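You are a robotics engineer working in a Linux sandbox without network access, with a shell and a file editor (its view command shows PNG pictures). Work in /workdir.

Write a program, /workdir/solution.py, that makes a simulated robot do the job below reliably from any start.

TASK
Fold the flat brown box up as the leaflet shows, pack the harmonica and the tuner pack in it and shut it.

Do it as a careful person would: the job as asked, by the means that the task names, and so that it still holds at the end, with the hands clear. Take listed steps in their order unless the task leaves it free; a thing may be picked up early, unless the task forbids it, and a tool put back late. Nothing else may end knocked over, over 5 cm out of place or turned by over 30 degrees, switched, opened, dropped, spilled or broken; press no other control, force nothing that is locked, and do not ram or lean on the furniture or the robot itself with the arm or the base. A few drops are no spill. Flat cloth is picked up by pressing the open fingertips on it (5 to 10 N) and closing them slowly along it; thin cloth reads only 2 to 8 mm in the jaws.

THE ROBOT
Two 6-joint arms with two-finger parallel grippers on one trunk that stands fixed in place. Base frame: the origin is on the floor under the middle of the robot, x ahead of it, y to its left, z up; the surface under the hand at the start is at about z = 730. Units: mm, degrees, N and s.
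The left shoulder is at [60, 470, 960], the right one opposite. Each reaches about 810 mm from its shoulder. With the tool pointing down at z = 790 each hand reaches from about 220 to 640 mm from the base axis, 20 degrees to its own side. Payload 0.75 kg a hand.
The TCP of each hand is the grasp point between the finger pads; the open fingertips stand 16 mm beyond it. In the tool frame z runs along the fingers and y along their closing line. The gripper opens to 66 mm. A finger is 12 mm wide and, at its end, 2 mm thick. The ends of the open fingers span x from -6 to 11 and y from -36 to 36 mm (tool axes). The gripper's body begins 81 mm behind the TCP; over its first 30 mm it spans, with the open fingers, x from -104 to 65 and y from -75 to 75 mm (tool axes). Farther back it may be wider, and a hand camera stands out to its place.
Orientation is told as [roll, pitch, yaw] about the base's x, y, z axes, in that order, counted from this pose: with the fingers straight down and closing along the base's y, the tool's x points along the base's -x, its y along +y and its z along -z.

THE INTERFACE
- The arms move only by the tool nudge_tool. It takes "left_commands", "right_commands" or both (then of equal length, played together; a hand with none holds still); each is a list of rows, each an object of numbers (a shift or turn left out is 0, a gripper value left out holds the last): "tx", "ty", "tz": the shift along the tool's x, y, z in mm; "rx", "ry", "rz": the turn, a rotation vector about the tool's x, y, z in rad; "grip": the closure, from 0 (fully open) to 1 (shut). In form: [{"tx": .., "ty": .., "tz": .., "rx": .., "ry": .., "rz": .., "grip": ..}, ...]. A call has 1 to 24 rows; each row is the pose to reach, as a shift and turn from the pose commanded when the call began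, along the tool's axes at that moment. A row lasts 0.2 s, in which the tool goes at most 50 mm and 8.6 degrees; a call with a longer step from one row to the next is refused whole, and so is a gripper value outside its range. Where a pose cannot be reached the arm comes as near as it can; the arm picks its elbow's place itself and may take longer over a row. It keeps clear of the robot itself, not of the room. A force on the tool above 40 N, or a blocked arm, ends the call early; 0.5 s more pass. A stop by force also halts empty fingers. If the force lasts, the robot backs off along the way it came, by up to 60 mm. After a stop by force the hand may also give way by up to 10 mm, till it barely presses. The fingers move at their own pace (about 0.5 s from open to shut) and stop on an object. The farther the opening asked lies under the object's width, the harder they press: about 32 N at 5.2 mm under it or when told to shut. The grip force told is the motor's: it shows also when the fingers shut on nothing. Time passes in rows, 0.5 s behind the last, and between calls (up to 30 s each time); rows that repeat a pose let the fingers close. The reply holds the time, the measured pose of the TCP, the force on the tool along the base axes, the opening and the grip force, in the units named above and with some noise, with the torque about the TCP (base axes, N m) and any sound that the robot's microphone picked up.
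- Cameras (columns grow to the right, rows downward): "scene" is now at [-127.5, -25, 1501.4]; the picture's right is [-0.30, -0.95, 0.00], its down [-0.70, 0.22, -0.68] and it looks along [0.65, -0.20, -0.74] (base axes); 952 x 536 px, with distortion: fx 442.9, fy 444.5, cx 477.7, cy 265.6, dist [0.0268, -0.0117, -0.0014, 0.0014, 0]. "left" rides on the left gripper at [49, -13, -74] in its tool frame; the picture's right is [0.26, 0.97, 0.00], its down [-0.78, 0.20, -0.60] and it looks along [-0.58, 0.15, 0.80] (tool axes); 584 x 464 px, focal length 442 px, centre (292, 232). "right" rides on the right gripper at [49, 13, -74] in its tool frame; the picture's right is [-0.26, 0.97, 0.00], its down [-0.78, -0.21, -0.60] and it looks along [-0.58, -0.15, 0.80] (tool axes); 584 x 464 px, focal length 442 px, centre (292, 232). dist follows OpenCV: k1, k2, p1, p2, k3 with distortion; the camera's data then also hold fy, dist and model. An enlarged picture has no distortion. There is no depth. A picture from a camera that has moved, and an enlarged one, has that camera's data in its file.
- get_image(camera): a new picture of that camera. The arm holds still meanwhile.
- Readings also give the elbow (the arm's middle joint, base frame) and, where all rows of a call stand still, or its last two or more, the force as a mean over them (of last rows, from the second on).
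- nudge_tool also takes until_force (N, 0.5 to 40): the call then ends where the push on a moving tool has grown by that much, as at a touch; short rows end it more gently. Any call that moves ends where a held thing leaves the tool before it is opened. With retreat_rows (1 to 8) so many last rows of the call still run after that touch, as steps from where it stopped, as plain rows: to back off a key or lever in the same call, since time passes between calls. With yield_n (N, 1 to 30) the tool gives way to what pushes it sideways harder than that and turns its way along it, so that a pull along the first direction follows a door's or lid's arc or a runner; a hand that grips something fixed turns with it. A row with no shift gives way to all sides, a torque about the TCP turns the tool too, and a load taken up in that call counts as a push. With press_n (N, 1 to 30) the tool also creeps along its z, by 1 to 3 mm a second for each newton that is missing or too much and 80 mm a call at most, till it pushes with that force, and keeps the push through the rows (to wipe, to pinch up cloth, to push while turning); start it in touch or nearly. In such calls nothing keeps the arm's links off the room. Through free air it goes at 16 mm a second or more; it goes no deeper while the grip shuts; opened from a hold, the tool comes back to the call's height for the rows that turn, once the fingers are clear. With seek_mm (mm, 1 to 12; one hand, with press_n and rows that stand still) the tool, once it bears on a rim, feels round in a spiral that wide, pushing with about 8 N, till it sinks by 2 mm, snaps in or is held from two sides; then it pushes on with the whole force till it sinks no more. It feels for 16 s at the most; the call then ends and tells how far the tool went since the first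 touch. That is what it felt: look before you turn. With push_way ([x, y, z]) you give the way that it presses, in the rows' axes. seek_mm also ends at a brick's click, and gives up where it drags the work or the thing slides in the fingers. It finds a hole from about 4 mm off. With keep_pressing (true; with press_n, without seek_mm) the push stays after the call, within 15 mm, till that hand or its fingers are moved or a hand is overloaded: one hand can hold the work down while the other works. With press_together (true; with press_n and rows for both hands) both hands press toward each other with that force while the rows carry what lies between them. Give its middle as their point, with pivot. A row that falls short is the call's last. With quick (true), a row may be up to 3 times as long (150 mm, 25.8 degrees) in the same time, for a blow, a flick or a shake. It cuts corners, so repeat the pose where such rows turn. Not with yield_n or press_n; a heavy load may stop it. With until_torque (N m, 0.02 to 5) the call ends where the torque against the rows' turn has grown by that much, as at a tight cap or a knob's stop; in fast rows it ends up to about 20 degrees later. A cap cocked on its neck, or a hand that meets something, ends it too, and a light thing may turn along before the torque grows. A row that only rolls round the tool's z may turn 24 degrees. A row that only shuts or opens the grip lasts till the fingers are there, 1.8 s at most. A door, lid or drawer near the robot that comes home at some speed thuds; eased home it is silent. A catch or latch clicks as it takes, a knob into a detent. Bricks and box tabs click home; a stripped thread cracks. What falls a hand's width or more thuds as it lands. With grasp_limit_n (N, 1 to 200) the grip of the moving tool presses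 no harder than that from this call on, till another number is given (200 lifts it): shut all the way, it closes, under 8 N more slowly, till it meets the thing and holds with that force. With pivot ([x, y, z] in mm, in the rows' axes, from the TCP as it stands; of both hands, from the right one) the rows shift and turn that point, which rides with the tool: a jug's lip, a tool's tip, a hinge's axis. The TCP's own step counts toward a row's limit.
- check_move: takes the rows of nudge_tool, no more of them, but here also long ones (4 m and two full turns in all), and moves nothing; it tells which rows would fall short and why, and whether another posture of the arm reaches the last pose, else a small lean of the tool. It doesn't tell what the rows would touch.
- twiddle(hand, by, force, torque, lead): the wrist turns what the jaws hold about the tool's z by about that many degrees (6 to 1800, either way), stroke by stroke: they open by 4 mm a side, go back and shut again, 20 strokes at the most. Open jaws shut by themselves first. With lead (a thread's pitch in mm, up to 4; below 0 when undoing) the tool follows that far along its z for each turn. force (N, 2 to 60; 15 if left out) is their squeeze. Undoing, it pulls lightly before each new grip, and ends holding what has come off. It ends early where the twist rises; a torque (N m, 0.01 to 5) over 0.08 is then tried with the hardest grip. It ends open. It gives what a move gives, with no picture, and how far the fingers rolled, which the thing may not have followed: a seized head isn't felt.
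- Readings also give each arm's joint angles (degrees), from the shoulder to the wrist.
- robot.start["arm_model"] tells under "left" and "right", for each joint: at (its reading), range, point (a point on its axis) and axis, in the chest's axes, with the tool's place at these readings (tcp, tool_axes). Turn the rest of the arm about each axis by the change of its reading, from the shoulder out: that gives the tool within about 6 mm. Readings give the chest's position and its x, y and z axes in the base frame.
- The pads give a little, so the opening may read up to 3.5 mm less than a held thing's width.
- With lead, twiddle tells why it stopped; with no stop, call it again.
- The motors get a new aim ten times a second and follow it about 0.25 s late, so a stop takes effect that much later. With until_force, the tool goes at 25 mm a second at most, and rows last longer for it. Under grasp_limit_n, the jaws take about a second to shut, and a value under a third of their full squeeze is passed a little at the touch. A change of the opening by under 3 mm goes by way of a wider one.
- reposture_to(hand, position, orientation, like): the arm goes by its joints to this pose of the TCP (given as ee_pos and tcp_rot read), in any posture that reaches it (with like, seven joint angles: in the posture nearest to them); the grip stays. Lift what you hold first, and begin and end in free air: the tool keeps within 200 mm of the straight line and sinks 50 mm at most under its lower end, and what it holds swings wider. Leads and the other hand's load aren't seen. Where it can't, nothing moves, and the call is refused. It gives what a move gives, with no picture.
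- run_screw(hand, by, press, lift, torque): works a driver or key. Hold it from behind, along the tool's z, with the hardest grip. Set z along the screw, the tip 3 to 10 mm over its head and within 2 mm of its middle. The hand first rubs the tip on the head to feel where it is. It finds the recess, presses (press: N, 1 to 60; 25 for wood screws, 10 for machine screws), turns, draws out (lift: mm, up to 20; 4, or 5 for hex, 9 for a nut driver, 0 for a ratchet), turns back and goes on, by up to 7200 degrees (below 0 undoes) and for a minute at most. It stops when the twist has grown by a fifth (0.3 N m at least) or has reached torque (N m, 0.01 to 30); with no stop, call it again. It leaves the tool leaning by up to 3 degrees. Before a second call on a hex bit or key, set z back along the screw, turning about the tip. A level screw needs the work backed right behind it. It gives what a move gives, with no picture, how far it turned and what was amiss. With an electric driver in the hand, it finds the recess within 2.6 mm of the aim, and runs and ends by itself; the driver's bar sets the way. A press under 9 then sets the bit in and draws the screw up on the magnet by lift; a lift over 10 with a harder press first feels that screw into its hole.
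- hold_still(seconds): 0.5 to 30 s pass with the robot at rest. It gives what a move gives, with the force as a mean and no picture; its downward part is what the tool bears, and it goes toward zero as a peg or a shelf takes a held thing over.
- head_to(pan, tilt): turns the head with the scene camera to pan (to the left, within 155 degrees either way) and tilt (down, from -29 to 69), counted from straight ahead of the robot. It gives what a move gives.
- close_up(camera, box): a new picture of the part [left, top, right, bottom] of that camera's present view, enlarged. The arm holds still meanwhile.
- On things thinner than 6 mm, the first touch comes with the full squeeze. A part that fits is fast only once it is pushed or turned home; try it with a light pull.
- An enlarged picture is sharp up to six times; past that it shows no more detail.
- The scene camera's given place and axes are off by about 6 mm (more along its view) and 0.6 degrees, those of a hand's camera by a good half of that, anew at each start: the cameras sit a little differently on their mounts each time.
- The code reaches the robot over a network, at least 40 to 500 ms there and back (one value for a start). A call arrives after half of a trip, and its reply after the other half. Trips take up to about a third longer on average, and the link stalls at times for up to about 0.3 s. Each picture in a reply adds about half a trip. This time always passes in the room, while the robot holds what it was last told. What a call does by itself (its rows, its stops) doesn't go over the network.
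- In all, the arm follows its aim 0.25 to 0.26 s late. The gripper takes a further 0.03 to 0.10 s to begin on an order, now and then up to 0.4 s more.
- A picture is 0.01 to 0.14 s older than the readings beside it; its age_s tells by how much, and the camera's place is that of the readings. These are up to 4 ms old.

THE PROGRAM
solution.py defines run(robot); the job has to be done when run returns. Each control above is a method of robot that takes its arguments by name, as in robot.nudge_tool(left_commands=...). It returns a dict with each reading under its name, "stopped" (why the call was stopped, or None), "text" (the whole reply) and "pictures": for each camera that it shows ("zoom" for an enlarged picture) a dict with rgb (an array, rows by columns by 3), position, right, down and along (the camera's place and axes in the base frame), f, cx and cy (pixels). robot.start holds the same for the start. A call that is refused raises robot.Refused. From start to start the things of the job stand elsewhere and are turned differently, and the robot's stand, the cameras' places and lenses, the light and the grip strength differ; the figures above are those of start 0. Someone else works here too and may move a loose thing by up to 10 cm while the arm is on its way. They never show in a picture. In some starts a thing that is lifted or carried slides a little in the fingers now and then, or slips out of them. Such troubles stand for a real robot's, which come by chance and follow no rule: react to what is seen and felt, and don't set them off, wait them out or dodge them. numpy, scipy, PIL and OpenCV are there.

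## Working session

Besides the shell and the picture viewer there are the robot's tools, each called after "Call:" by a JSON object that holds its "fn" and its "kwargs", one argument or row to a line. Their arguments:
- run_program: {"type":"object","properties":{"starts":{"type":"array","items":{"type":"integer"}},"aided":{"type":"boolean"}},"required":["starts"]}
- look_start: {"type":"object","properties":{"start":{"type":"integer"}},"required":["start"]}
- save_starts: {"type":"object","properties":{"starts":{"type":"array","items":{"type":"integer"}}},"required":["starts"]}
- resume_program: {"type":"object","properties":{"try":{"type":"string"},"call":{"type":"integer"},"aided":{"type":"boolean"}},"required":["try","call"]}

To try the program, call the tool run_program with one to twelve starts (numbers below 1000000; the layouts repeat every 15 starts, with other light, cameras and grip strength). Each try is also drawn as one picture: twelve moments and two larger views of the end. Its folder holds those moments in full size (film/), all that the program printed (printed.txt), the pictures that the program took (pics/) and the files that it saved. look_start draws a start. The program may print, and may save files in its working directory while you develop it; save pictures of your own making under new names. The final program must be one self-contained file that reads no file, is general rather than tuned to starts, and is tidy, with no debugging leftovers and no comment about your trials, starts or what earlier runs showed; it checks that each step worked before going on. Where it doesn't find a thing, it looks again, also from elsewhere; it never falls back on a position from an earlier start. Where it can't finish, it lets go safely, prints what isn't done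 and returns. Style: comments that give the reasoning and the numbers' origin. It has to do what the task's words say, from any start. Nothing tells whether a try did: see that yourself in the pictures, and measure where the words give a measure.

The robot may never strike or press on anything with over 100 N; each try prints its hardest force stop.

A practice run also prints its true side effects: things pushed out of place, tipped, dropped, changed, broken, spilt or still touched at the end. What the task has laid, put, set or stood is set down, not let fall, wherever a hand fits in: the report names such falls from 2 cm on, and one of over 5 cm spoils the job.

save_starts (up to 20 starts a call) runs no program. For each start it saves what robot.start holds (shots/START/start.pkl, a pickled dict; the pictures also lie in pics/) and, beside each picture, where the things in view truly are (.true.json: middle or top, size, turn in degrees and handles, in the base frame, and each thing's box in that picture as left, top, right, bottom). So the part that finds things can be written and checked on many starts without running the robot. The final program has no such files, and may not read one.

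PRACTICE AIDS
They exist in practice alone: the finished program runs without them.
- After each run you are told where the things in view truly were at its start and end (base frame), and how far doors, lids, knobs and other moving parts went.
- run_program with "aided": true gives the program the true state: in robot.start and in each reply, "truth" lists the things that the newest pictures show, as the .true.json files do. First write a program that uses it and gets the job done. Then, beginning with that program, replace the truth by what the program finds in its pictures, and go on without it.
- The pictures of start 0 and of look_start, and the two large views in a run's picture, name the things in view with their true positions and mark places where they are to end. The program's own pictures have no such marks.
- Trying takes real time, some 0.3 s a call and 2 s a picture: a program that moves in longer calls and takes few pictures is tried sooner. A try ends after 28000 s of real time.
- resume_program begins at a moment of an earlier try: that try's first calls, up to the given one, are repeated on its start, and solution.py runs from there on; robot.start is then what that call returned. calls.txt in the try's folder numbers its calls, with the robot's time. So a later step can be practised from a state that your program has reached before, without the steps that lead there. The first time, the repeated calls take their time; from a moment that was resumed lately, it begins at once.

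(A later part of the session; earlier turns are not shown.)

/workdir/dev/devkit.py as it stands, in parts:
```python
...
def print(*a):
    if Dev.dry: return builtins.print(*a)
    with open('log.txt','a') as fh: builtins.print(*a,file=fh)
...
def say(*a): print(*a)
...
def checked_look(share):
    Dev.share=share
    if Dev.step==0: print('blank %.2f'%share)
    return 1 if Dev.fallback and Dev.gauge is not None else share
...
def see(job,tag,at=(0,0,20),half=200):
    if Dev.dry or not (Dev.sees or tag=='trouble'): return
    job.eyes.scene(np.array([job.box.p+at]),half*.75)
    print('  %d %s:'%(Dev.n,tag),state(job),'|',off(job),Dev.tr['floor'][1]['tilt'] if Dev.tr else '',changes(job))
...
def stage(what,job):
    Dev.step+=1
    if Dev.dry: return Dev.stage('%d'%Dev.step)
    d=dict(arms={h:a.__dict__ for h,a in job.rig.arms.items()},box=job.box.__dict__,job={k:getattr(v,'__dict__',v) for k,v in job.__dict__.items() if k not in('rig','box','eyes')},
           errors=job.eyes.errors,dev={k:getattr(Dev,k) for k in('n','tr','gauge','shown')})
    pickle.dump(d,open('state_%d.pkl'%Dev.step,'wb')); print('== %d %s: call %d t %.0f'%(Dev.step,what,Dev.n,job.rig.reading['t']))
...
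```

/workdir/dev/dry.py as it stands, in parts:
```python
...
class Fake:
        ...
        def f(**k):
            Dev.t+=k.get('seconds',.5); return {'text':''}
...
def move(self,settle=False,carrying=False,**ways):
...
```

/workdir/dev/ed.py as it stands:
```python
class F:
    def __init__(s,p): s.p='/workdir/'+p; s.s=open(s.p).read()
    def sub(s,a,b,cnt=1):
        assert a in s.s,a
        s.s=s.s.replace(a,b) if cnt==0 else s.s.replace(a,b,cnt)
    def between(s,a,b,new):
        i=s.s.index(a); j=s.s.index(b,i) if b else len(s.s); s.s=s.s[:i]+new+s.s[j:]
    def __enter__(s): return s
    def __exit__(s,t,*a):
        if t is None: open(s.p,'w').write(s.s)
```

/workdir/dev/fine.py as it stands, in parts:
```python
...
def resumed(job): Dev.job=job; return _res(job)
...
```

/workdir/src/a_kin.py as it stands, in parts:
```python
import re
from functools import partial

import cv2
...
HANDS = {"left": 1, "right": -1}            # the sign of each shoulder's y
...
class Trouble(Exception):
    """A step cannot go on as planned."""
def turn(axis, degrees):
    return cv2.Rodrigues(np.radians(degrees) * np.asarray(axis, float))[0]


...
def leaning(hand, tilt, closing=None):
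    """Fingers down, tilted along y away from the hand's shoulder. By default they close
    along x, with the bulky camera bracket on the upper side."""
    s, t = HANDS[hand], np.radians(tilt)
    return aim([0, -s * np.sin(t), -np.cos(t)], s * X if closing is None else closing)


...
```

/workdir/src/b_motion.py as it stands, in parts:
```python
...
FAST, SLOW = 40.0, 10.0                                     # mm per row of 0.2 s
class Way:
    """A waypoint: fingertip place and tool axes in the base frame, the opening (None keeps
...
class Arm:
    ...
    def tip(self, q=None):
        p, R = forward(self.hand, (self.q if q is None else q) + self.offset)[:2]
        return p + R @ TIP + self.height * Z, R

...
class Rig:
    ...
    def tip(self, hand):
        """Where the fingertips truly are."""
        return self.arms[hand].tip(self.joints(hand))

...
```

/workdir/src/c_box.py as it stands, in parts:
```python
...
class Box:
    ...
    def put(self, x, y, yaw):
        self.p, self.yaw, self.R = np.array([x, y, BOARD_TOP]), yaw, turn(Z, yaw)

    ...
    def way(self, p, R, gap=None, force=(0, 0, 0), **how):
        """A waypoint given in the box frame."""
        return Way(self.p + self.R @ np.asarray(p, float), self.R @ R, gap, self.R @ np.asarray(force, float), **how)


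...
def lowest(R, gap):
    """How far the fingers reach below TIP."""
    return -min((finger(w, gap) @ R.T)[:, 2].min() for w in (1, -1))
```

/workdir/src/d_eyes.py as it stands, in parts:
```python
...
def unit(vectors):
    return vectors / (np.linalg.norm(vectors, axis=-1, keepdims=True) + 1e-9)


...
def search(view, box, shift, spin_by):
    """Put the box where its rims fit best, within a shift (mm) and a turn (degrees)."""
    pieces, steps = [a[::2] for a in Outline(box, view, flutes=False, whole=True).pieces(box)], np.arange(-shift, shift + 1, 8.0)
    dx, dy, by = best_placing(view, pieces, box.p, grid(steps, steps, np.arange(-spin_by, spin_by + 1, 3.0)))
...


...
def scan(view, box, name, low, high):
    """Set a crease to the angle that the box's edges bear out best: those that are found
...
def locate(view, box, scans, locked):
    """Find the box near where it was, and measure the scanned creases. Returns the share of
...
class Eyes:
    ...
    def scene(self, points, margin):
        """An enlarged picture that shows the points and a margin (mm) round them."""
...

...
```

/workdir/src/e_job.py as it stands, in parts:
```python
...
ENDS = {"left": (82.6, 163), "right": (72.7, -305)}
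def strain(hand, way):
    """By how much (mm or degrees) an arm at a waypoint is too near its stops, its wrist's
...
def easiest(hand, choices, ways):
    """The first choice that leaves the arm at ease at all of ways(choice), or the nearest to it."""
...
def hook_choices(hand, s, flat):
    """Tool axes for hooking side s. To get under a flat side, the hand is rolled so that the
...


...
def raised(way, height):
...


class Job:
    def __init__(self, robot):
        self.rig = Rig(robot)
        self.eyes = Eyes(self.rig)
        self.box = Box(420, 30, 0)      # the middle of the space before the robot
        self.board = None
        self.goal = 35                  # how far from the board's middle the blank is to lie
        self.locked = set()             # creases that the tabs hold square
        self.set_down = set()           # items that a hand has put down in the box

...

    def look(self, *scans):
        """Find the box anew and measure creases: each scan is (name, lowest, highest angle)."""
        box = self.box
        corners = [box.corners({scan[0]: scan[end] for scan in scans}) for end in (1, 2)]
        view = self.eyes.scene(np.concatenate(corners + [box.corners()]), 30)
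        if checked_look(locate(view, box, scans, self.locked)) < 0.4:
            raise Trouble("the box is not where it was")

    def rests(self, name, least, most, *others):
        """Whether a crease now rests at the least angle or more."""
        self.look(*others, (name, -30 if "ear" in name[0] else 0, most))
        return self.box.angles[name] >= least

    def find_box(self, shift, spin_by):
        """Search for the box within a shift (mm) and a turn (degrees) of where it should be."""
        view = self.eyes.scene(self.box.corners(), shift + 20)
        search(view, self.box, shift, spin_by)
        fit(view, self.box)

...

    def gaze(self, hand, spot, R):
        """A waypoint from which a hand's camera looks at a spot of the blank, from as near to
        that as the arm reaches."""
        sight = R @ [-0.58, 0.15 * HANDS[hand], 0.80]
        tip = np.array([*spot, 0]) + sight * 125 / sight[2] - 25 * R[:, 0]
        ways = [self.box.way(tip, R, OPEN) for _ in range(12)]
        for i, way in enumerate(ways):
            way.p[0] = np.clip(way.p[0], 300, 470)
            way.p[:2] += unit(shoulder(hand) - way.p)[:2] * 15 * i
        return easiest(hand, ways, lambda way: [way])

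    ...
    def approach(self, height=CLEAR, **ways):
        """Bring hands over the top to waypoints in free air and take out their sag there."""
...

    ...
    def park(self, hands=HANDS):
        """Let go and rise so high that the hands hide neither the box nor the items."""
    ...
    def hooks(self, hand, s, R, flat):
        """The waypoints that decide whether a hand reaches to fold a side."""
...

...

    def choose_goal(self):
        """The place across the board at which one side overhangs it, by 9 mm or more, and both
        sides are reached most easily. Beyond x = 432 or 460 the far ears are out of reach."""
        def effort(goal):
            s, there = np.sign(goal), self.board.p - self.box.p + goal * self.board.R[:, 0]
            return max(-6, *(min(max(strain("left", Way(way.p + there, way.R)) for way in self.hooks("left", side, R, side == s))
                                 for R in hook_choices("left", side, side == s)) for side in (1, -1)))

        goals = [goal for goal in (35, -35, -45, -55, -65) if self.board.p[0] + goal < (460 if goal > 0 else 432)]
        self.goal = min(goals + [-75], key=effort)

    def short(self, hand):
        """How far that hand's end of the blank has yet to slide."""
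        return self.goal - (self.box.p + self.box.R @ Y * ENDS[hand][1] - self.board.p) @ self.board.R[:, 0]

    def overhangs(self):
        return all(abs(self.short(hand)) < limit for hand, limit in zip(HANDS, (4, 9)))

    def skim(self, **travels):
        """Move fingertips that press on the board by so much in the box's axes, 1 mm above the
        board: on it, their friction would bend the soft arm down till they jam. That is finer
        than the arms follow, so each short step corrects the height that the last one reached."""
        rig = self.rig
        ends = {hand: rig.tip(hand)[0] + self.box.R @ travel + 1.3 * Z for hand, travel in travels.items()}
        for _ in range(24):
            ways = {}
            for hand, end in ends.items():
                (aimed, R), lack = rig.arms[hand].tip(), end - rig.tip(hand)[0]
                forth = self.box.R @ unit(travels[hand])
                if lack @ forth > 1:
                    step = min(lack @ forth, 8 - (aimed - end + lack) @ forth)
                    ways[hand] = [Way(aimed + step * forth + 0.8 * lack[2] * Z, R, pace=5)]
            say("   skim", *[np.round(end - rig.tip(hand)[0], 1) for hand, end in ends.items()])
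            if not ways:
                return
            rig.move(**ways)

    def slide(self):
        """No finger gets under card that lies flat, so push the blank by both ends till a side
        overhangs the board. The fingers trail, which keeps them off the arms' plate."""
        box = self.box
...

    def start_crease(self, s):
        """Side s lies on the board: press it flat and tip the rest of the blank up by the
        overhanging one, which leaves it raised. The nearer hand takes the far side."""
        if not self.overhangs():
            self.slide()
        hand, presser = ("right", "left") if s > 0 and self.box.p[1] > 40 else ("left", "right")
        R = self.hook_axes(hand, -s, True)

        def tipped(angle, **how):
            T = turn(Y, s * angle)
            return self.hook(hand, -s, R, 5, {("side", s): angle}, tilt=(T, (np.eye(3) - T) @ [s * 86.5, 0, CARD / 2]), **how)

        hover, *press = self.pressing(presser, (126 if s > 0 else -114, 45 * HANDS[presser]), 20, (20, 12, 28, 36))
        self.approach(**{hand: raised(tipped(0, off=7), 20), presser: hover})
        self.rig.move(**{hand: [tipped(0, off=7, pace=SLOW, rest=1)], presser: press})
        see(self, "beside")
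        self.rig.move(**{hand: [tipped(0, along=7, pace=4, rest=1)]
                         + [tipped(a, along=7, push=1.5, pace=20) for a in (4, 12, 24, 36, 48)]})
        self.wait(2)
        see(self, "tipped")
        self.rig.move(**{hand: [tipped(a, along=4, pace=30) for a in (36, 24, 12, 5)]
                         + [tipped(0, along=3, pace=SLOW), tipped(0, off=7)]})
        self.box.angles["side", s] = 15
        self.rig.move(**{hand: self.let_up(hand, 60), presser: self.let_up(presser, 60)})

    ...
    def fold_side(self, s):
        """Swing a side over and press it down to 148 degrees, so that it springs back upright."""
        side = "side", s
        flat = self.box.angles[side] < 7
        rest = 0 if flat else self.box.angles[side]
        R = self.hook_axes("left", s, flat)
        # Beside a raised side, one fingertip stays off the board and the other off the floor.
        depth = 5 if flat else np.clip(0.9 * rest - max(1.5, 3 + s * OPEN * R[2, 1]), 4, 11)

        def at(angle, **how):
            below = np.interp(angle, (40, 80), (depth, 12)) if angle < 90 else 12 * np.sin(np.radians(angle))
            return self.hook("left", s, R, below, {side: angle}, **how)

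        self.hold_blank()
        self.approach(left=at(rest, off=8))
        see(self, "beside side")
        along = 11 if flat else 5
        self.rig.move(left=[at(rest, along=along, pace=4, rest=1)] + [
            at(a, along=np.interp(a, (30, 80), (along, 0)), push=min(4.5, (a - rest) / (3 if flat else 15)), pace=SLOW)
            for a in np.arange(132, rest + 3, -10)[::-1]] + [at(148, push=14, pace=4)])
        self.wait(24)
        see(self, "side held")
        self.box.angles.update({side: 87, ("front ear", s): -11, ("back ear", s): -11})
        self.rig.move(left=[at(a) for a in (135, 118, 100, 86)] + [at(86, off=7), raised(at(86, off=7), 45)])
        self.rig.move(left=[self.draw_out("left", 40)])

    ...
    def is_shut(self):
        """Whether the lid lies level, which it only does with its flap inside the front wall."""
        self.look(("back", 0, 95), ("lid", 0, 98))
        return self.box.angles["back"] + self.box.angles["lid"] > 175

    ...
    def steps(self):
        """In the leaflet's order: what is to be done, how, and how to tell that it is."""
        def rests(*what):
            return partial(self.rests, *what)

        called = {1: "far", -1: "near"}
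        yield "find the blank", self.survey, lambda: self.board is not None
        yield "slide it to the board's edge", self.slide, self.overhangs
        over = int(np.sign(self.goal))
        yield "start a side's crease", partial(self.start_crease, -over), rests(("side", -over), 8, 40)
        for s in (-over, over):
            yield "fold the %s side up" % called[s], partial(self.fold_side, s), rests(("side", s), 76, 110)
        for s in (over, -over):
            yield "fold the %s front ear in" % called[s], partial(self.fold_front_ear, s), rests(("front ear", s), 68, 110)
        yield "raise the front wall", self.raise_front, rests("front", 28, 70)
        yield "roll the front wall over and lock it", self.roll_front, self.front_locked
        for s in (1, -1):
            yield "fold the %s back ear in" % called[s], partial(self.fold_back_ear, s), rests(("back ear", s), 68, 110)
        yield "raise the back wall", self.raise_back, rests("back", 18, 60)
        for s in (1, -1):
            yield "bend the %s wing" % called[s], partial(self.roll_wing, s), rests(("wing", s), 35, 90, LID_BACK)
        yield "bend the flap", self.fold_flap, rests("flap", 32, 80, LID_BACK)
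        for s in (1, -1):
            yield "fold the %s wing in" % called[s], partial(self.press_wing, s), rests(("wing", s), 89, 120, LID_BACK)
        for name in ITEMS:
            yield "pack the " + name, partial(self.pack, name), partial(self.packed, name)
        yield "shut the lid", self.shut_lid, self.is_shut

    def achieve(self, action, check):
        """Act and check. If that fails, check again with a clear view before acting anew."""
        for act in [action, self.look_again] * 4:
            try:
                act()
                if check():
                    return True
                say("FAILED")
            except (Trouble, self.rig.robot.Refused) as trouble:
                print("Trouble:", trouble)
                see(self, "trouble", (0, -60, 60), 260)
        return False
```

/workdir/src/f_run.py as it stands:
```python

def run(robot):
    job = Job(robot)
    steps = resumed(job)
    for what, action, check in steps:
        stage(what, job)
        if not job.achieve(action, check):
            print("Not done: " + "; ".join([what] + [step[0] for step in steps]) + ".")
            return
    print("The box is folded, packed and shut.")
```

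```bash
cd /workdir; grep -l "was moved" runs/*/log.txt; for r in 052_start28 052_start25 ; do sed -n '/== 1 /,/== 2 /p' runs/$r/log.txt | cut -c1-120 | head -60; done; grep -h "look .* moved" runs/0[45]*/log.txt | python3 -c "
import sys,re
for l in sys.stdin:
    m=re.search(r'moved \[\s*(\S+)\s+(\S+?)\s*\]',l)
    if m and max(abs(float(m.group(1))),abs(float(m.group(2))))>9: print(l[:120].rstrip())
" | head -20
```

```text
== 1 slide it to the board's edge: call 20 t 27
goal -65
 22 look 0.90 moved [0.2 0.1] err [ 0.2  0.1 -0. ]  |  
   skim [-88.4  -0.7   1.3] [-88.5  -0.7   1.3]
   skim [-82.8   3.1   0.2] [-81.6  -2.4  -1.1]
   skim [-77.3   2.4   0.3] [-75.4  -2.   -0.5]
   skim [-71.1   3.2  -1.1] [-68.8  -2.7  -0.2]
   skim [-65.9   2.9  -0.5] [-63.3  -1.6  -1.1]
   skim [-61.5   2.8  -0.4] [-57.6  -1.8  -1.2]
   skim [-56.9   3.   -0.7] [-51.8  -1.2   0. ]
   skim [-52.2   2.6  -0.9] [-46.9  -1.9   0.4]
   skim [-48.4   2.5  -0.8] [-41.6  -1.2  -0.7]
   skim [-45.3   2.5  -0.7] [-36.9  -1.5  -0.6]
   skim [-42.5   2.6  -0.7] [-32.2  -1.6  -0.5]
   skim [-40.7   2.2  -0.9] [-27.1  -1.1  -0. ]
   skim [-39.5   2.2  -0.9] [-22.6  -0.5   0. ]
   skim [-38.6   2.4  -0.9] [-18.8  -0.4  -0.1]
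   skim [-38.2   2.6  -1. ] [-14.4  -0.1  -0. ]
   skim [-38.2   2.4  -0.5] [-11.    0.1  -1.2]
   skim [-38.3   2.8  -0.2] [-7.8 -0.1 -0.2]
   skim [-38.1   2.8  -0. ] [-5.4 -0.  -0.4]
   skim [-38.    2.7  -0.1] [-2.9  0.7 -0.4]
   skim [-37.7   3.5  -0.3] [0.5 0.3 0.4]
   skim [-37.6   3.6  -0.4] [ 0.8 -0.4  0.3]
   skim [-37.7   3.4   0. ] [ 0.9 -0.5  0.2]
   skim [-37.6   3.4  -0.1] [ 1.  -0.6  0.2]
   skim [-37.6   3.4  -0.1] [ 1.1 -0.7  0.1]
short [-36.2   1.6]
 51 look 0.88 moved [ 0.1 -0. ] err [ 0.1 -0.1  0. ]  |  
   skim [-64.5   4.7   1.3]
   skim [-58.7   3.5   0.2]
   skim [-52.6   3.4  -0.9]
   skim [-46.5   3.7  -0.3]
   skim [-41.6   2.7  -0.2]
   skim [-35.9   2.6  -0.2]
   skim [-30.9   1.8  -0.5]
   skim [-25.7   2.   -0.6]
   skim [-20.8   1.6  -0.3]
   skim [-16.3   1.   -0.4]
   skim [-12.1   0.8   0.1]
   skim [-7.6  0.3  0.1]
   skim [-3.5  0.1 -1. ]
   skim [-0.4 -0.1  0.2]
short [ 6.3 -5.9]
 69 look 0.88 moved [0.1 0. ] err [ 0.1 -1.1 -0.1]  |  
   skim [29.7  1.   1.3] [-27.8  -0.9   1.3]
   skim [25.   0.5 -1.1] [-22.1  -1.1  -2.5]
   skim [19.2  0.3 -2.4] [-16.6  -1.2  -0.7]
   skim [15.6  0.8 -1.2] [-11.2  -0.5  -0.5]
   skim [15.4  0.8 -1.2] [-6.6 -0.6 -0.7]
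   skim [15.3  0.9 -1.1] [-2.5  0.  -0.3]
   skim [15.3  0.9 -1.1] [-0.2  0.2  0.1]
   skim [15.3  1.1 -1.2] [-0.1  0.2  0. ]
   skim [15.2  1.3 -1.1] [ 0.   0.2 -0.1]
   skim [15.2  1.3 -1.1] [ 0.   0.2 -0.1]
   skim [15.1  1.4 -1.1] [ 0.1  0.2 -0.2]
STOP 81 stopped in row 1 (left hand): the force on the tool passed its limit at 54 N (the readings are from after the st
Trouble: stopped in row 1 (left hand): the force on the tool passed its limit at 54 N (the readings are from after the s
  82 trouble: L[-98 165 -2] e[0 0 0] F[-6 5 10] g0 R[67 -304  4] e[4 1 4] F[0 0 0] g0 | [ 2.1 -2.1  1.1] 0 
FAILED
== 1 slide it to the board's edge: call 20 t 27
goal 35
 22 look 0.90 moved [0.1 0.1] err [0.1 0.1 0. ]  |  
   skim [58.5  0.6  1.3] [58.7  0.6  1.3]
   skim [55.2  1.2  1.1] [58.9  0.4  1.1]
   skim [52.8  1.   1. ] [53.8 -2.  -0.4]
   skim [46.9  1.9  0.5] [49.1 -3.1  1.1]
   skim [41.   1.3  0.7] [43.1 -2.3  0.5]
   skim [35.2  1.1 -0.6] [36.7 -2.8  0.1]
   skim [29.4  1.5  0.4] [31.  -2.8 -0.3]
   skim [24.3  1.2 -0.1] [26.1 -3.9  0.7]
   skim [19.7  1.  -0.6] [21.1 -3.4  0.8]
   skim [14.   0.7  0.2] [15.7 -2.5 -0.8]
   skim [8.8 1.1 0.6] [11.  -3.1  0.4]
   skim [3.8 1.2 0.2] [ 6.2 -2.5  0. ]
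   skim [-0.2  1.5 -0.1] [ 1.5 -2.9 -0.3]
   skim [-0.5  1.4 -0.1] [-0.2 -3.5  0.2]
short [2.9 4.4]
== 2 start a side's crease: call 38 t 44
 229 look 0.74 moved [ 3.3 10.5] err [-0.4  0.9  0.1]  | front 52, top 33, inner 72, side- 87 | WRONG top 14/33 inner 0/
 120 look 0.75 moved [4.3 9.6] err [ 0.6 -0.8  0. ]  | fear- 88, front 52, top 33, inner 72, fear+ 87, side+ 85 | WRONG
 72 look 0.95 moved [-9.4  5. ] err [-0.1 -0.1 -0. ] side+=84 | side+ 84 | WRONG bear+ -11/-1
 94 look 0.92 moved [  6.6 -12.3] err [-0.4  0.5  0.2] front=9 | top 4, inner 3, front 7
 114 look 0.88 moved [ 0.  -9.4] err [-0.2  0.2  0.1]  | top 57, side- 86, front 36 | WRONG top 65/57 inner 48/5
 130 look 0.85 moved [  0.  -10.9] err [-0.1  1.   0. ]  |  | WRONG fear- 80/130 top 74/154 inner 48/15 fear+ 93/125
 141 look 0.09 moved [  2.3 -14. ] err [  8.6 -49.   -7.4] back=-7 | bear- 85 | WRONG back -7/0
```

```bash
cd /workdir; for d in runs/044* runs/052*; do echo $d; sed -n '/== 19 /,$p' $d/log.txt | grep -v skim | cut -c1-200; done
```

```text
runs/044_start16
== 19 shut the lid: call 197 t 400
 206 look 0.62 moved [0.2 0.4] err [ 0.9  0.3 -0.6] lid=61 flap=49 | bear- 90, back 90, lid 60, bear+ 90 | WRONG bear- 82/90
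STOP 211 stopped in row 4 (left hand): the force on the tool passed its limit at 46 N (the readings are from after the stop); the commanded pose is now the mea
Trouble: stopped in row 4 (left hand): the force on the tool passed its limit at 46 N (the readings are from after the stop); the commanded pose is now the measured one
  212 trouble: L[1 66 93] e[0 0 0] F[0 -1 0] g0 R[10 -64 53] e[0 0 0] F[-1 -2 2] g59 | [-5.1  2.3  0.7] 0 top 95, inner 85, back 86, lid 78, flap 90
 215 look 0.71 moved [0.3 3.8] err [ 0.   0.3 -0.1] back=86 lid=79 |  | WRONG flap 49/90
FAILED
 221 look 0.81 moved [1.  2.2] err [ 0.  -0.4 -0.2] lid=77 flap=82 | flap 92 | WRONG flap 82/92
STOP 225 stopped in row 7 (right hand): the force on the tool passed its limit at 46 N (the readings are from after the stop); the commanded pose is now the me
Trouble: stopped in row 7 (right hand): the force on the tool passed its limit at 46 N (the readings are from after the stop); the commanded pose is now the measured one
  226 trouble: L[-7 68 92] e[0 0 0] F[3 -2 0] g0 R[3 -61 53] e[0 0 0] F[0 -1 1] g64 | [-3.   0.6 -0.3] 0 flap 90
 229 look 0.82 moved [0.3 1.4] err [-0.   0.3 -0.1] back=86 lid=79 |  
FAILED
 235 look 0.80 moved [0.6 5.4] err [ 0.4 -0.3  0.1] lid=79 flap=80 |  | WRONG flap 80/90
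 243 look 0.80 moved [ 2.9 -1.5] err [0.4 0.2 0.1] back=88 lid=91 | lid 95, flap 85 | WRONG lid 91/95
The box is folded, packed and shut.
runs/044_start17
runs/044_start18
runs/044_start19
== 19 shut the lid: call 176 t 347
STOP 180 stopped in row 10 (right hand): the force on the tool passed its limit at 40 N (the readings are from after the stop); the commanded pose is now the m
Trouble: stopped in row 10 (right hand): the force on the tool passed its limit at 40 N (the readings are from after the stop); the commanded pose is now the measured one
  181 trouble: L[-10 85 20] e[0 -2 -1] F[0 0 0] g0 R[-11 -267  28] e[0 0 0] F[1 1 1] g66 | [0.1 2.1 0.3] 0 
 184 look 0.84 moved [-0. -0.] err [0.7 0.8 0.1] back=2 lid=3 |  
FAILED
STOP 188 stopped in row 9 (right hand): the force on the tool passed its limit at 40 N (the readings are from after the stop); the commanded pose is now the me
Trouble: stopped in row 9 (right hand): the force on the tool passed its limit at 40 N (the readings are from after the stop); the commanded pose is now the measured one
  189 trouble: L[-9 87 21] e[1 0 0] F[1 0 0] g0 R[-13 -276  28] e[0 0 0] F[0 1 0] g66 | [0.7 0.8 0.1] 0 
 192 look 0.84 moved [-0.  -0.1] err [0.7 0.8 0.1] back=2 lid=3 |  
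FAILED
 201 look 0.73 moved [ 0.1 -1.4] err [ 0.8 -0.6  0.4] lid=63 flap=48 | bear- 90, lid 64, back 90, bear+ 90 
 209 look 0.79 moved [0.  0.6] err [0.8 1.  0.1] back=88 lid=91 | lid 95, back 88, flap 85 | WRONG bear- 82/90 lid 91/95 bear+ 82/90
The box is folded, packed and shut.
runs/044_start20
== 19 shut the lid: call 184 t 409
 193 look 0.67 moved [ 0.6 -0.1] err [-0.4  0.3 -0.5] lid=68 flap=50 | lid 66, back 90 
STOP 197 stopped in row 7 (right hand): the force on the tool passed its limit at 40 N (the readings are from after the stop); the commanded pose is now the me
Trouble: stopped in row 7 (right hand): the force on the tool passed its limit at 40 N (the readings are from after the stop); the commanded pose is now the measured one
  198 trouble: L[-5 75 86] e[0 0 0] F[5 -1 -1] g0 R[6 -61 54] e[0 0 0] F[0 -2 1] g60 | [-1.4  0.3 -0.2] 0 top 95, inner 84, lid 77, flap 65, back 87
 201 look 0.68 moved [ 0.  -0.3] err [ 0.2 -0.  -0.2] back=50 lid=45 | lid 44, flap 52, back 50 
FAILED
 207 look 0.64 moved [ 1.4 -1. ] err [-0.4  1.  -0.4] lid=69 flap=52 | lid 68, back 90 
STOP 211 stopped in row 7 (right hand): the force on the tool passed its limit at 44 N (the readings are from after the stop); the commanded pose is now the me
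Trouble: stopped in row 7 (right hand): the force on the tool passed its limit at 44 N (the readings are from after the stop); the commanded pose is now the measured one
  212 trouble: L[-6 72 89] e[0 0 0] F[3 -2 -1] g0 R[6 -62 54] e[0 0 0] F[0 -1 1] g62 | [-1.4  0.  -0. ] 0 lid 79, flap 55, back 86
 215 look 0.70 moved [ 0.  -0.3] err [ 0.1  0.4 -0.1] back=51 lid=46 | lid 46, flap 52, back 51 
FAILED
 221 look 0.66 moved [0.8 0. ] err [-0.2  0.5 -0.1] lid=68 flap=53 | lid 66, back 90 | WRONG bear- 80/90
 229 look 0.63 moved [ 0.9 -0.7] err [-0.2 -0.2  0.1] back=88 lid=93 | lid 95, flap 85, back 88 | WRONG bear+ 80/90
The box is folded, packed and shut.
runs/044_start21
== 19 shut the lid: call 179 t 403
 188 look 0.81 moved [0.4 0.8] err [ 1.2 -0.4 -0.5] lid=61 flap=50 | lid 61, back 90 
 196 look 0.79 moved [ 0.  -0.3] err [ 1.2 -0.7 -0.1] back=88 lid=92 | lid 95, back 88, flap 85 | WRONG lid 92/95
The box is folded, packed and shut.
runs/052_start22
== 19 shut the lid: call 197 t 483
 211 look 0.82 moved [0.8 0.4] err [-0.2 -1.   0.1] lid=64 flap=47 | back 90, lid 61, bear+ 90 | WRONG lid 64/61
 219 look 0.86 moved [0.6 0.7] err [ 0.4 -1.2  0.2] back=88 lid=91 | back 88, lid 95, flap 85 | WRONG lid 91/95
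The box is folded, packed and shut.
runs/052_start23
== 19 shut the lid: call 189 t 431
 205 look 0.70 moved [ 0.6 -0.4] err [ 0.   0.4 -0.5] lid=66 flap=39 | lid 61, flap 12, bear+ 90, back 90, bear- 90 | WRONG lid 66/61 flap 39/12
Trouble: the flap is caught on the front wall
  209 trouble: L[-15 54 65] e[-4 -13  7] F[1 0 3] g0 R[-1 -64 41] e[0 -5 -8] F[-3 -4 4] g58 | [-3.   5.4 -0. ] 0 lid 87, flap 20
 212 look 0.61 moved [ 0.1 -3.9] err [  0.3 -36.1  -0.2] back=95 lid=85 | lid 49, flap 14, bear+ 88, back 51, bear- 88 | WRONG lid 85/49 back 95/51
   POSE FROM TRUTH
FAILED
 218 look 0.74 moved [ 2.1 -1.1] err [ 0.2 -0.1  0.3] lid=63 flap=20 | lid 62, back 90, bear- 90 
Trouble: the flap is caught on the front wall
  222 trouble: L[-16 55 65] e[-6 -12  7] F[1 0 1] g0 R[-2 -61 42] e[-2 -3 -7] F[-2 -3 0] g59 | [-3.8  3.9  0.3] 0 lid 87
 225 look 0.62 moved [-0. -4.] err [ -0.3 -35.4   0.1] back=95 lid=84 | lid 52, back 52, bear- 88 | WRONG lid 84/52 back 95/52
   POSE FROM TRUTH
FAILED
 231 look 0.76 moved [5.1 3.1] err [ 0.   0.2 -0.5] lid=64 flap=18 | lid 64, back 88 | WRONG bear- 82/90
Trouble: the flap is caught on the front wall
  235 trouble: L[-17 53 65] e[-6 -14  6] F[-1 -1 3] g0 R[-2 -61 43] e[-2 -2 -6] F[-3 -3 2] g59 | [-4.   2.2  0.5] 0 lid 87, back 90, bear- 90
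 238 look 0.61 moved [ 0.1 -1.8] err [ -0.4 -30.8   0.1] back=90 lid=88 | lid 53, back 52, bear- 88 | WRONG lid 88/53 back 90/52
   POSE FROM TRUTH
FAILED
 244 look 0.73 moved [2.6 1.9] err [-0.4 -0.1 -0.1] lid=58 flap=20 | lid 58, bear+ 92, back 90, bear- 92 
STOP 247 stopped in row 7 (right hand): the force on the tool passed its limit at 40 N (the readings are from after the stop); the commanded pose is now the me
Trouble: stopped in row 7 (right hand): the force on the tool passed its limit at 40 N (the readings are from after the stop); the commanded pose is now the measured one
  248 trouble: L[-17 52 63] e[0 0 0] F[1 -1 1] g0 R[2 -53 71] e[0 0 0] F[-1 -2 5] g58 | [-3.4 -4.1 -0.1] 0 lid 87, bear+ 109, bear- 109
 251 look 0.60 moved [-0.   0.3] err [ -0.3 -31.2  -0. ] back=90 lid=87 | lid 52, bear+ 88, back 52, bear- 88 | WRONG lid 87/52 back 90/52
   POSE FROM TRUTH
FAILED
Not done: shut the lid.
runs/052_start24
== 19 shut the lid: call 196 t 475
 210 look 0.83 moved [0.7 0.7] err [ 0.1 -0.6 -0.5] lid=60 flap=47 | bear- 90, back 90, lid 58 
 218 look 0.80 moved [-0.3  0.7] err [0.8 0.1 0.2] back=88 lid=91 | back 88, lid 95, flap 85 | WRONG lid 91/95
The box is folded, packed and shut.
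runs/052_start25
runs/052_start26
runs/052_start27
== 19 shut the lid: call 196 t 404
 209 look 0.72 moved [-0.   0.3] err [ 0.2  0.4 -0.1] lid=62 flap=49 | lid 61, back 90, bear+ 90 
 217 look 0.80 moved [0.4 1.5] err [ 0.6 -0.1  0.1] back=88 lid=91 | lid 94, flap 85, back 88 | WRONG lid 91/94 bear- 81/90 bear+ 81/90
The box is folded, packed and shut.
runs/052_start28
runs/052_start29
```

```bash
cd /workdir; cat > /tmp/e.py <<'EOF'
exec(open('/workdir/dev/ed.py').read())
with F('src/e_job.py') as f:
    f.sub("        self.goal = 35                  # how far","        self.goal = 38                  # how far")
    f.sub("""        self.set_down = set() ""","""        self.lost = False               # whether the box may be far from where it was seen
        self.set_down = set() """)
    f.between("    def look(self, *scans):","    def rests(",'''    def look(self, *scans):
        """Find the box anew and measure creases: each scan is (name, lowest, highest angle).
        If it may be far off, a search competes with the place where it was."""
        box, lost, self.lost = self.box, self.lost, False
        corners = [box.corners({scan[0]: scan[end] for scan in scans}) for end in (1, 2)]
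        view, other = self.eyes.scene(np.concatenate(corners + [box.corners()]), 130 if lost else 30), deepcopy(box)
        share = locate(view, box, scans, self.locked)
        if lost:
            search(view, other, 112, 30)
            rival = locate(view, other, scans, self.locked)
            if rival > share + 0.03:
                share, box.angles = rival, other.angles
                box.put(*other.p[:2], other.yaw)
        if checked_look(share) < 0.4:
            raise Trouble("the box is not where it was")

''')
    f.between("    def find_box(","    def gaze(",'''    def stand_back(self):
        """Take the hands out of the picture, so that the next look can search for the box."""
        self.lost = True
        self.park()

''')
    f.sub("self.look_again]","self.stand_back]")
    f.between("    def choose_goal(","    def start_crease(",'''    def choose_goal(self):
        """The place across the board at which one side overhangs it, by 12 mm or more, and both
        sides are reached most easily. Beyond x = 432 or 463 the far ears are out of reach."""
        def effort(goal):
            s, there = np.sign(goal), self.board.p - self.box.p + goal * self.board.R[:, 0]
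            return max(-6, *(min(max(strain("left", Way(way.p + there, way.R)) for way in self.hooks("left", side, R, side == s))
                                 for R in hook_choices("left", side, side == s)) for side in (1, -1)))

        goals = [goal for goal in (38, -41, -48, -56, -65) if self.board.p[0] + goal < (463 if goal > 0 else 432)]
        self.goal = min(goals + [-75], key=effort)

    def short(self, y):
        """How far the blank has yet to slide towards the board's edge, at that place along it."""
        across = (self.box.p + self.box.R @ Y * y - self.board.p) @ self.board.R[:, 0]
        return (self.goal - across) * np.sign(self.goal)

    def overhangs(self):
        """Whether the side sticks out far enough where it will be hooked, and not much too far."""
        return all(-16 < self.short(y) < limit for y, limit in ((60, 2.5), (-60, 3.5), (-305, 12)))

    def skim(self, **travels):
        """Move fingertips that press on the board by so much in the box's axes, 1 mm above the
        board: on it, their friction would bend the soft arm down till they jam. That is finer
        than the arms follow, so each short step corrects the height that the last one reached.
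        A free step makes 5 to 6 mm; a fingertip that makes much less drags, and is raised."""
        rig, ends, left = self.rig, {}, dict.fromkeys(travels, np.inf)
        for hand, travel in travels.items():
            p = rig.tip(hand)[0]
            ends[hand] = np.r_[p[:2], max(p[2], rig.arms[hand].tip()[0][2] - 2)] + self.box.R @ travel + 1.3 * Z
        for count in range(26):
            ways = {}
            for hand, end in ends.items():
                (aimed, R), lack = rig.arms[hand].tip(), end - rig.tip(hand)[0]
                forth = self.box.R @ unit(travels[hand])
                if count > 2 and left[hand] - lack @ forth < min(3.5, 0.3 * lack @ forth) and lack @ forth > 2:
                    lack[2] = max(lack[2], 0) + 0.5
                    end[2] = rig.tip(hand)[0][2] + lack[2]
                left[hand] = lack @ forth
                if left[hand] > 1:
                    step = min(left[hand], 8 - (aimed - end + lack) @ forth)
                    ways[hand] = [Way(aimed + step * forth + 0.8 * lack[2] * Z, R, pace=5)]
            say("   skim", *[np.round(end - rig.tip(hand)[0], 1) for hand, end in ends.items()])
            if not ways:
                return
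            rig.move(**ways)

    def slide(self):
        """No finger gets under card that lies flat, so push the blank by both ends till a side
        overhangs the board. The fingers trail, which keeps them off the arms' plate."""
        box = self.box

        def beside(hand, push):
            s, (x, y) = np.sign(push), ENDS[hand]

            def ways(R):
                p = np.array([-s * (x + 26), y, lowest(R, 0)])
                return [box.way(p + 15 * Z, R, 0), box.way(p, R, force=-8 * Z, pace=SLOW, rest=1)]

            return ways(easiest(hand, [turn(Y, s * trail) @ leaning(hand, lean) for trail in (12, 20, 28, 4)
                                       for lean in (28, 36, 20, 44)], ways))

        self.choose_goal()
        say("goal", self.goal)
        play = dict.fromkeys(HANDS, 24.0)       # the fingertips' way to the blank's edge
        for _ in range(3):
            if self.overhangs():
                return
            shorts, before = {hand: self.short(ENDS[hand][1]) for hand in HANDS}, box.p
            pushes = {hand: short * np.sign(self.goal) for hand, short in shorts.items() if not -12 < short < 1.5}
            self.approach(**{hand: beside(hand, push)[0] for hand, push in pushes.items()})
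            self.look()
            if np.linalg.norm(box.p - before) > 4:
                raise Trouble("the blank was moved")
            self.rig.move(**{hand: beside(hand, push) for hand, push in pushes.items()})
            self.skim(**{hand: X * (push + np.sign(push) * play[hand]) for hand, push in pushes.items()})
            tips = {hand: self.rig.arms[hand].tip() for hand in pushes}
            self.rig.move(**{hand: [Way(p + [-12 * np.sign(pushes[hand]), 0, 25], R)] for hand, (p, R) in tips.items()})
            see(self, "slid")
            box.put(*(box.p + np.sign(self.goal) * self.short(0) * self.board.R[:, 0])[:2], self.board.yaw)
            self.lost = True
            self.look()
            say("short", np.array([self.short(y) for y in (163, 60, -60, -305)]))
            for hand in pushes:
                lack = self.short(ENDS[hand][1]) * np.sign(shorts[hand])
                play[hand] += lack * (abs(lack) < 6)        # more than that is not due to play

    def slid(self):
        self.look()
        return self.overhangs()

''')
    f.sub('self.slide, self.overhangs','self.slide, self.slid')
    f.sub('''        if not self.overhangs():
            self.slide()
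        hand, presser''','''        self.slide()
        hand, presser''')
    f.sub('''        rest = 0 if flat else self.box.angles[side]
''','''        if flat and self.short(60) > abs(self.goal) - 32:       # it overhangs by less than 6 mm
            self.park()
            self.slide()
        rest = 0 if flat else self.box.angles[side]
''')
    f.sub('''        self.look(("back", 0, 95), ("lid", 0, 98))
        return self.box.angles["back"] + self.box.angles["lid"] > 175''','''        self.look(("back", 0, 95), ("lid", 0, 98))
        return self.box.angles["back"] + self.box.angles["lid"] > 175''')
    f.sub('''        def rests(*what):''','''        def rests(*what):''')
with F('src/a_kin.py') as f:
    f.sub("import re\n","import re\nfrom copy import deepcopy\n")
with F('src/f_run.py') as f:
    f.between("def run(robot):",None,'''def run(robot):
    job = Job(robot)
    steps = resumed(job)
    for what, action, check in steps:
        stage(what, job)
        if not job.achieve(action, check):
            job.give_up()
            print("Not done: " + "; ".join([what] + [step[0] for step in steps]) + ".")
            return
    print("The box is folded, packed and shut.")
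''')
with F('src/e_job.py') as f:
    f.s+='''
    def give_up(self):
        """Leave things as they lie, with the hands clear of them."""
        for hand in HANDS:
            try:
                self.park([hand])
            except (Trouble, self.rig.robot.Refused) as trouble:
                print("Trouble:", trouble)
'''
EOF
python3 /tmp/e.py; grep -n "find_box\|look_again" src/*.py dev/d*.py; cat dev/dry.py | head -80
```

```text
"""offline dry run: reach and collisions.  usage: dry.py layouts [verbose]"""
import sys,pickle,glob,json,os
from scipy.spatial import cKDTree
src=''.join(open(f).read() for f in sorted(glob.glob('/workdir/src/[a-y]_*.py')))+open('/workdir/dev/devkit.py').read()
exec(src)
Dev.dry=True
def cuboid(x,y,z,st=5):
    g=np.meshgrid(*[np.linspace(a,b,int(abs(b-a)/st)+2) for a,b in(x,y,z)],indexing='ij')
    m=np.zeros(g[0].shape,bool); m[[0,-1]]=m[:,[0,-1]]=m[:,:,[0,-1]]=True
    return np.stack([a[m] for a in g],1)
def parts(h,gap):
    s=HANDS[h]; f=np.concatenate([finger(w,gap).reshape(2,5,-1,3)[:,:,::3].reshape(-1,3) for w in(1,-1)])
    root=np.concatenate([cuboid((-24,26),(w*(gap/2+6),w*(gap/2+27)),(-72,-33)) for w in(1,-1)])-TIP
    return dict(finger=f,root=root,rail=cuboid((-20,20),(-76,76),(-100,-72))-TIP,cam=cuboid((40,65),(-s*26,0),(-94,-71))-TIP,
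                d405=np.concatenate([cuboid((-110,-62),(-22,22),(-137,-93)),cuboid((-62,-20),(-15,15),(-130,-105))])-TIP,body=cuboid((-30,30),(-35,35),(-215,-100),8)-TIP)
def seg(P,a,b):
    t=np.clip((P-a)@(b-a)/((b-a)@(b-a)+1e-9),0,1); return np.linalg.norm(P-a-t[:,None]*(b-a),axis=1)
def prism(P,poly,z0=0,z1=3):
    a=np.array(poly,float); lo,hi=a.min(0)-25,a.max(0)+25
    P=P[(P[:,0]>lo[0])&(P[:,0]<hi[0])&(P[:,1]>lo[1])&(P[:,1]<hi[1])&(P[:,2]>z0-25)&(P[:,2]<z1+25)]
    if not len(P): return 25
    d=np.min([seg(P[:,:2],u,v) for u,v in zip(a,np.roll(a,-1,0))],0); ins=inside(poly,P); dz=np.maximum(z0-P[:,2],P[:,2]-z1)
    out=np.where(ins,dz,np.hypot(d,np.maximum(dz,0))).min()
    deep=ins&(dz<0.5)
    if deep.any() and z1-z0<4:
        near=ins&(np.abs(P[:,2]-1.5)<12)
        return min(out,-min(d[deep].max(),max(P[near,2].max()-z0,0),max(z1-P[near,2].min(),0)))
    return out
class Fake:
    def __init__(s,k): s.start=pickle.load(open('/workdir/shots/%d/start.pkl'%k,'rb'))
    def __getattr__(s,n):
        def f(**k):
            Dev.t+=k.get('seconds',.5); return {'text':''}
        return f
REP={}; pinch={'left':1,'right':1}
def warn(k,v,lim):
    if v<lim: k=(Dev.tag,)+k+((Dev.where,) if os.environ.get('V') else ()); REP[k]=min(REP.get(k,1e9),v)
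def check(job,poses,ang,G,moving):
    box=job.box; clouds={}
    for h,(p,R,gap) in poses.items():
        q=inverse(h,p-R@TIP,R)
        if q is None: warn((h,'UNREACHABLE'),-1,0); continue
        warn((h,'reach'),605.9-np.linalg.norm(p-R@TIP-HAND*R[:,2]-shoulder(h)),12)
        warn((h,'q1'),70-q[1],3); warn((h,'q3'),175-abs(q[3]),8); warn((h,'q4hi'),126-q[4],5); warn((h,'q4lo'),q[4],15); warn((h,'q5'),175-abs(q[5]),8); warn((h,'q2'),178-q[2],8)
        if h in Dev.q: warn((h,'jump'),-np.abs(q-Dev.q[h]).max(),-25)
        Dev.q[h]=q
        c={n:p+P@R.T for n,P in parts(h,gap).items()}
        pts=forward(h,q)[2]; t=np.linspace(0,1,25)[:,None]
        c['arm']=np.concatenate([pts[2]+(pts[4]-pts[2])*t+d*26 for d in(X,-X,Y,-Y,Z,-Z)]); clouds[h]=c
        Dev.log.append((Dev.tag,h,q))
        if h not in moving and not ang: continue
        for n,P in c.items():
            warn((h,n,'plate'),np.hypot(np.maximum(P[:,0]-180,0),np.maximum(P[:,2]-833,0)).min(),8)
            B=(P-Dev.board[0])@Dev.board[1]
            warn((h,n,'board'),prism(B,mirrored([(165,-430),(165,430)]),-8,0),-1.5 if n=='finger' else 4)
            warn((h,n,'table'),P[:,2].min()-730,0 if n=='finger' else 4)
            for nm,(pp,RR,sz) in Dev.items.items():
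                warn((h,n,nm),prism((P-pp)@RR,mirrored([(sz[0]/2,-sz[1]/2),(sz[0]/2,sz[1]/2)]),-sz[2]/2,sz[2]/2),4)
            m=(B[:,1]<225)&(P[:,2]<985); warn((h,n,'leaflet'),(205+(P[m,2]-730)*.68-B[m,0]).min(initial=99)*.82,6)
            L=((P-box.p)@box.R-G[1])@G[0]
            for k in PANELS:
                Rp,pp=box.fold(k,ang)
                if n=='finger' and gap<1 and (k in('front','inner','top','flap') or k[0] in('side','front ear','wing')) and pinch.get(h): continue
                warn((h,n,short(k)),prism((L-pp)@Rp,PANELS[k][3]),-2 if n=='finger' else 3)
    C=job.box.p+(np.concatenate([np.c_[P,np.zeros(len(P))]@box.fold(k,ang)[0].T+box.fold(k,ang)[1] for k in('flap','inner',('wing',1),('wing',-1)) for o in [np.array(PANELS[k][3],float)] for P in [np.concatenate([np.linspace(a,b,12) for a,b in zip(o,np.roll(o,-1,0))])]])@G[0].T+G[1])@box.R.T
    for nm,(pp,RR,sz) in Dev.items.items(): warn(('card',nm),prism((C-pp)@RR,mirrored([(sz[0]/2,-sz[1]/2),(sz[0]/2,sz[1]/2)]),-sz[2]/2,sz[2]/2),8)
    if len(clouds)==2:
        for n,P in clouds['left'].items():
            T=cKDTree(P)
            for m,Q in clouds['right'].items():
                warn(('hands',n,m),T.query(Q,distance_upper_bound=30)[0].min(),15)
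I=(np.eye(3),np.zeros(3))
def move(self,settle=False,carrying=False,**ways):
    job=Dev.job; seqs={}; fr=sys._getframe(1); Dev.where='%s:%d<%d'%(fr.f_code.co_name,fr.f_lineno,fr.f_back.f_lineno)
    for h,ws in ways.items():
        a=self.arms[h]; rows=[]; prev=Dev.prev.get(h)
        for w in ws:
            try: r=a.plan([w])
            except Trouble: warn((h,'UNREACHABLE'),-1,0); continue
            A=getattr(w,'angles',None); G=getattr(w,'tilt',None) or I
```

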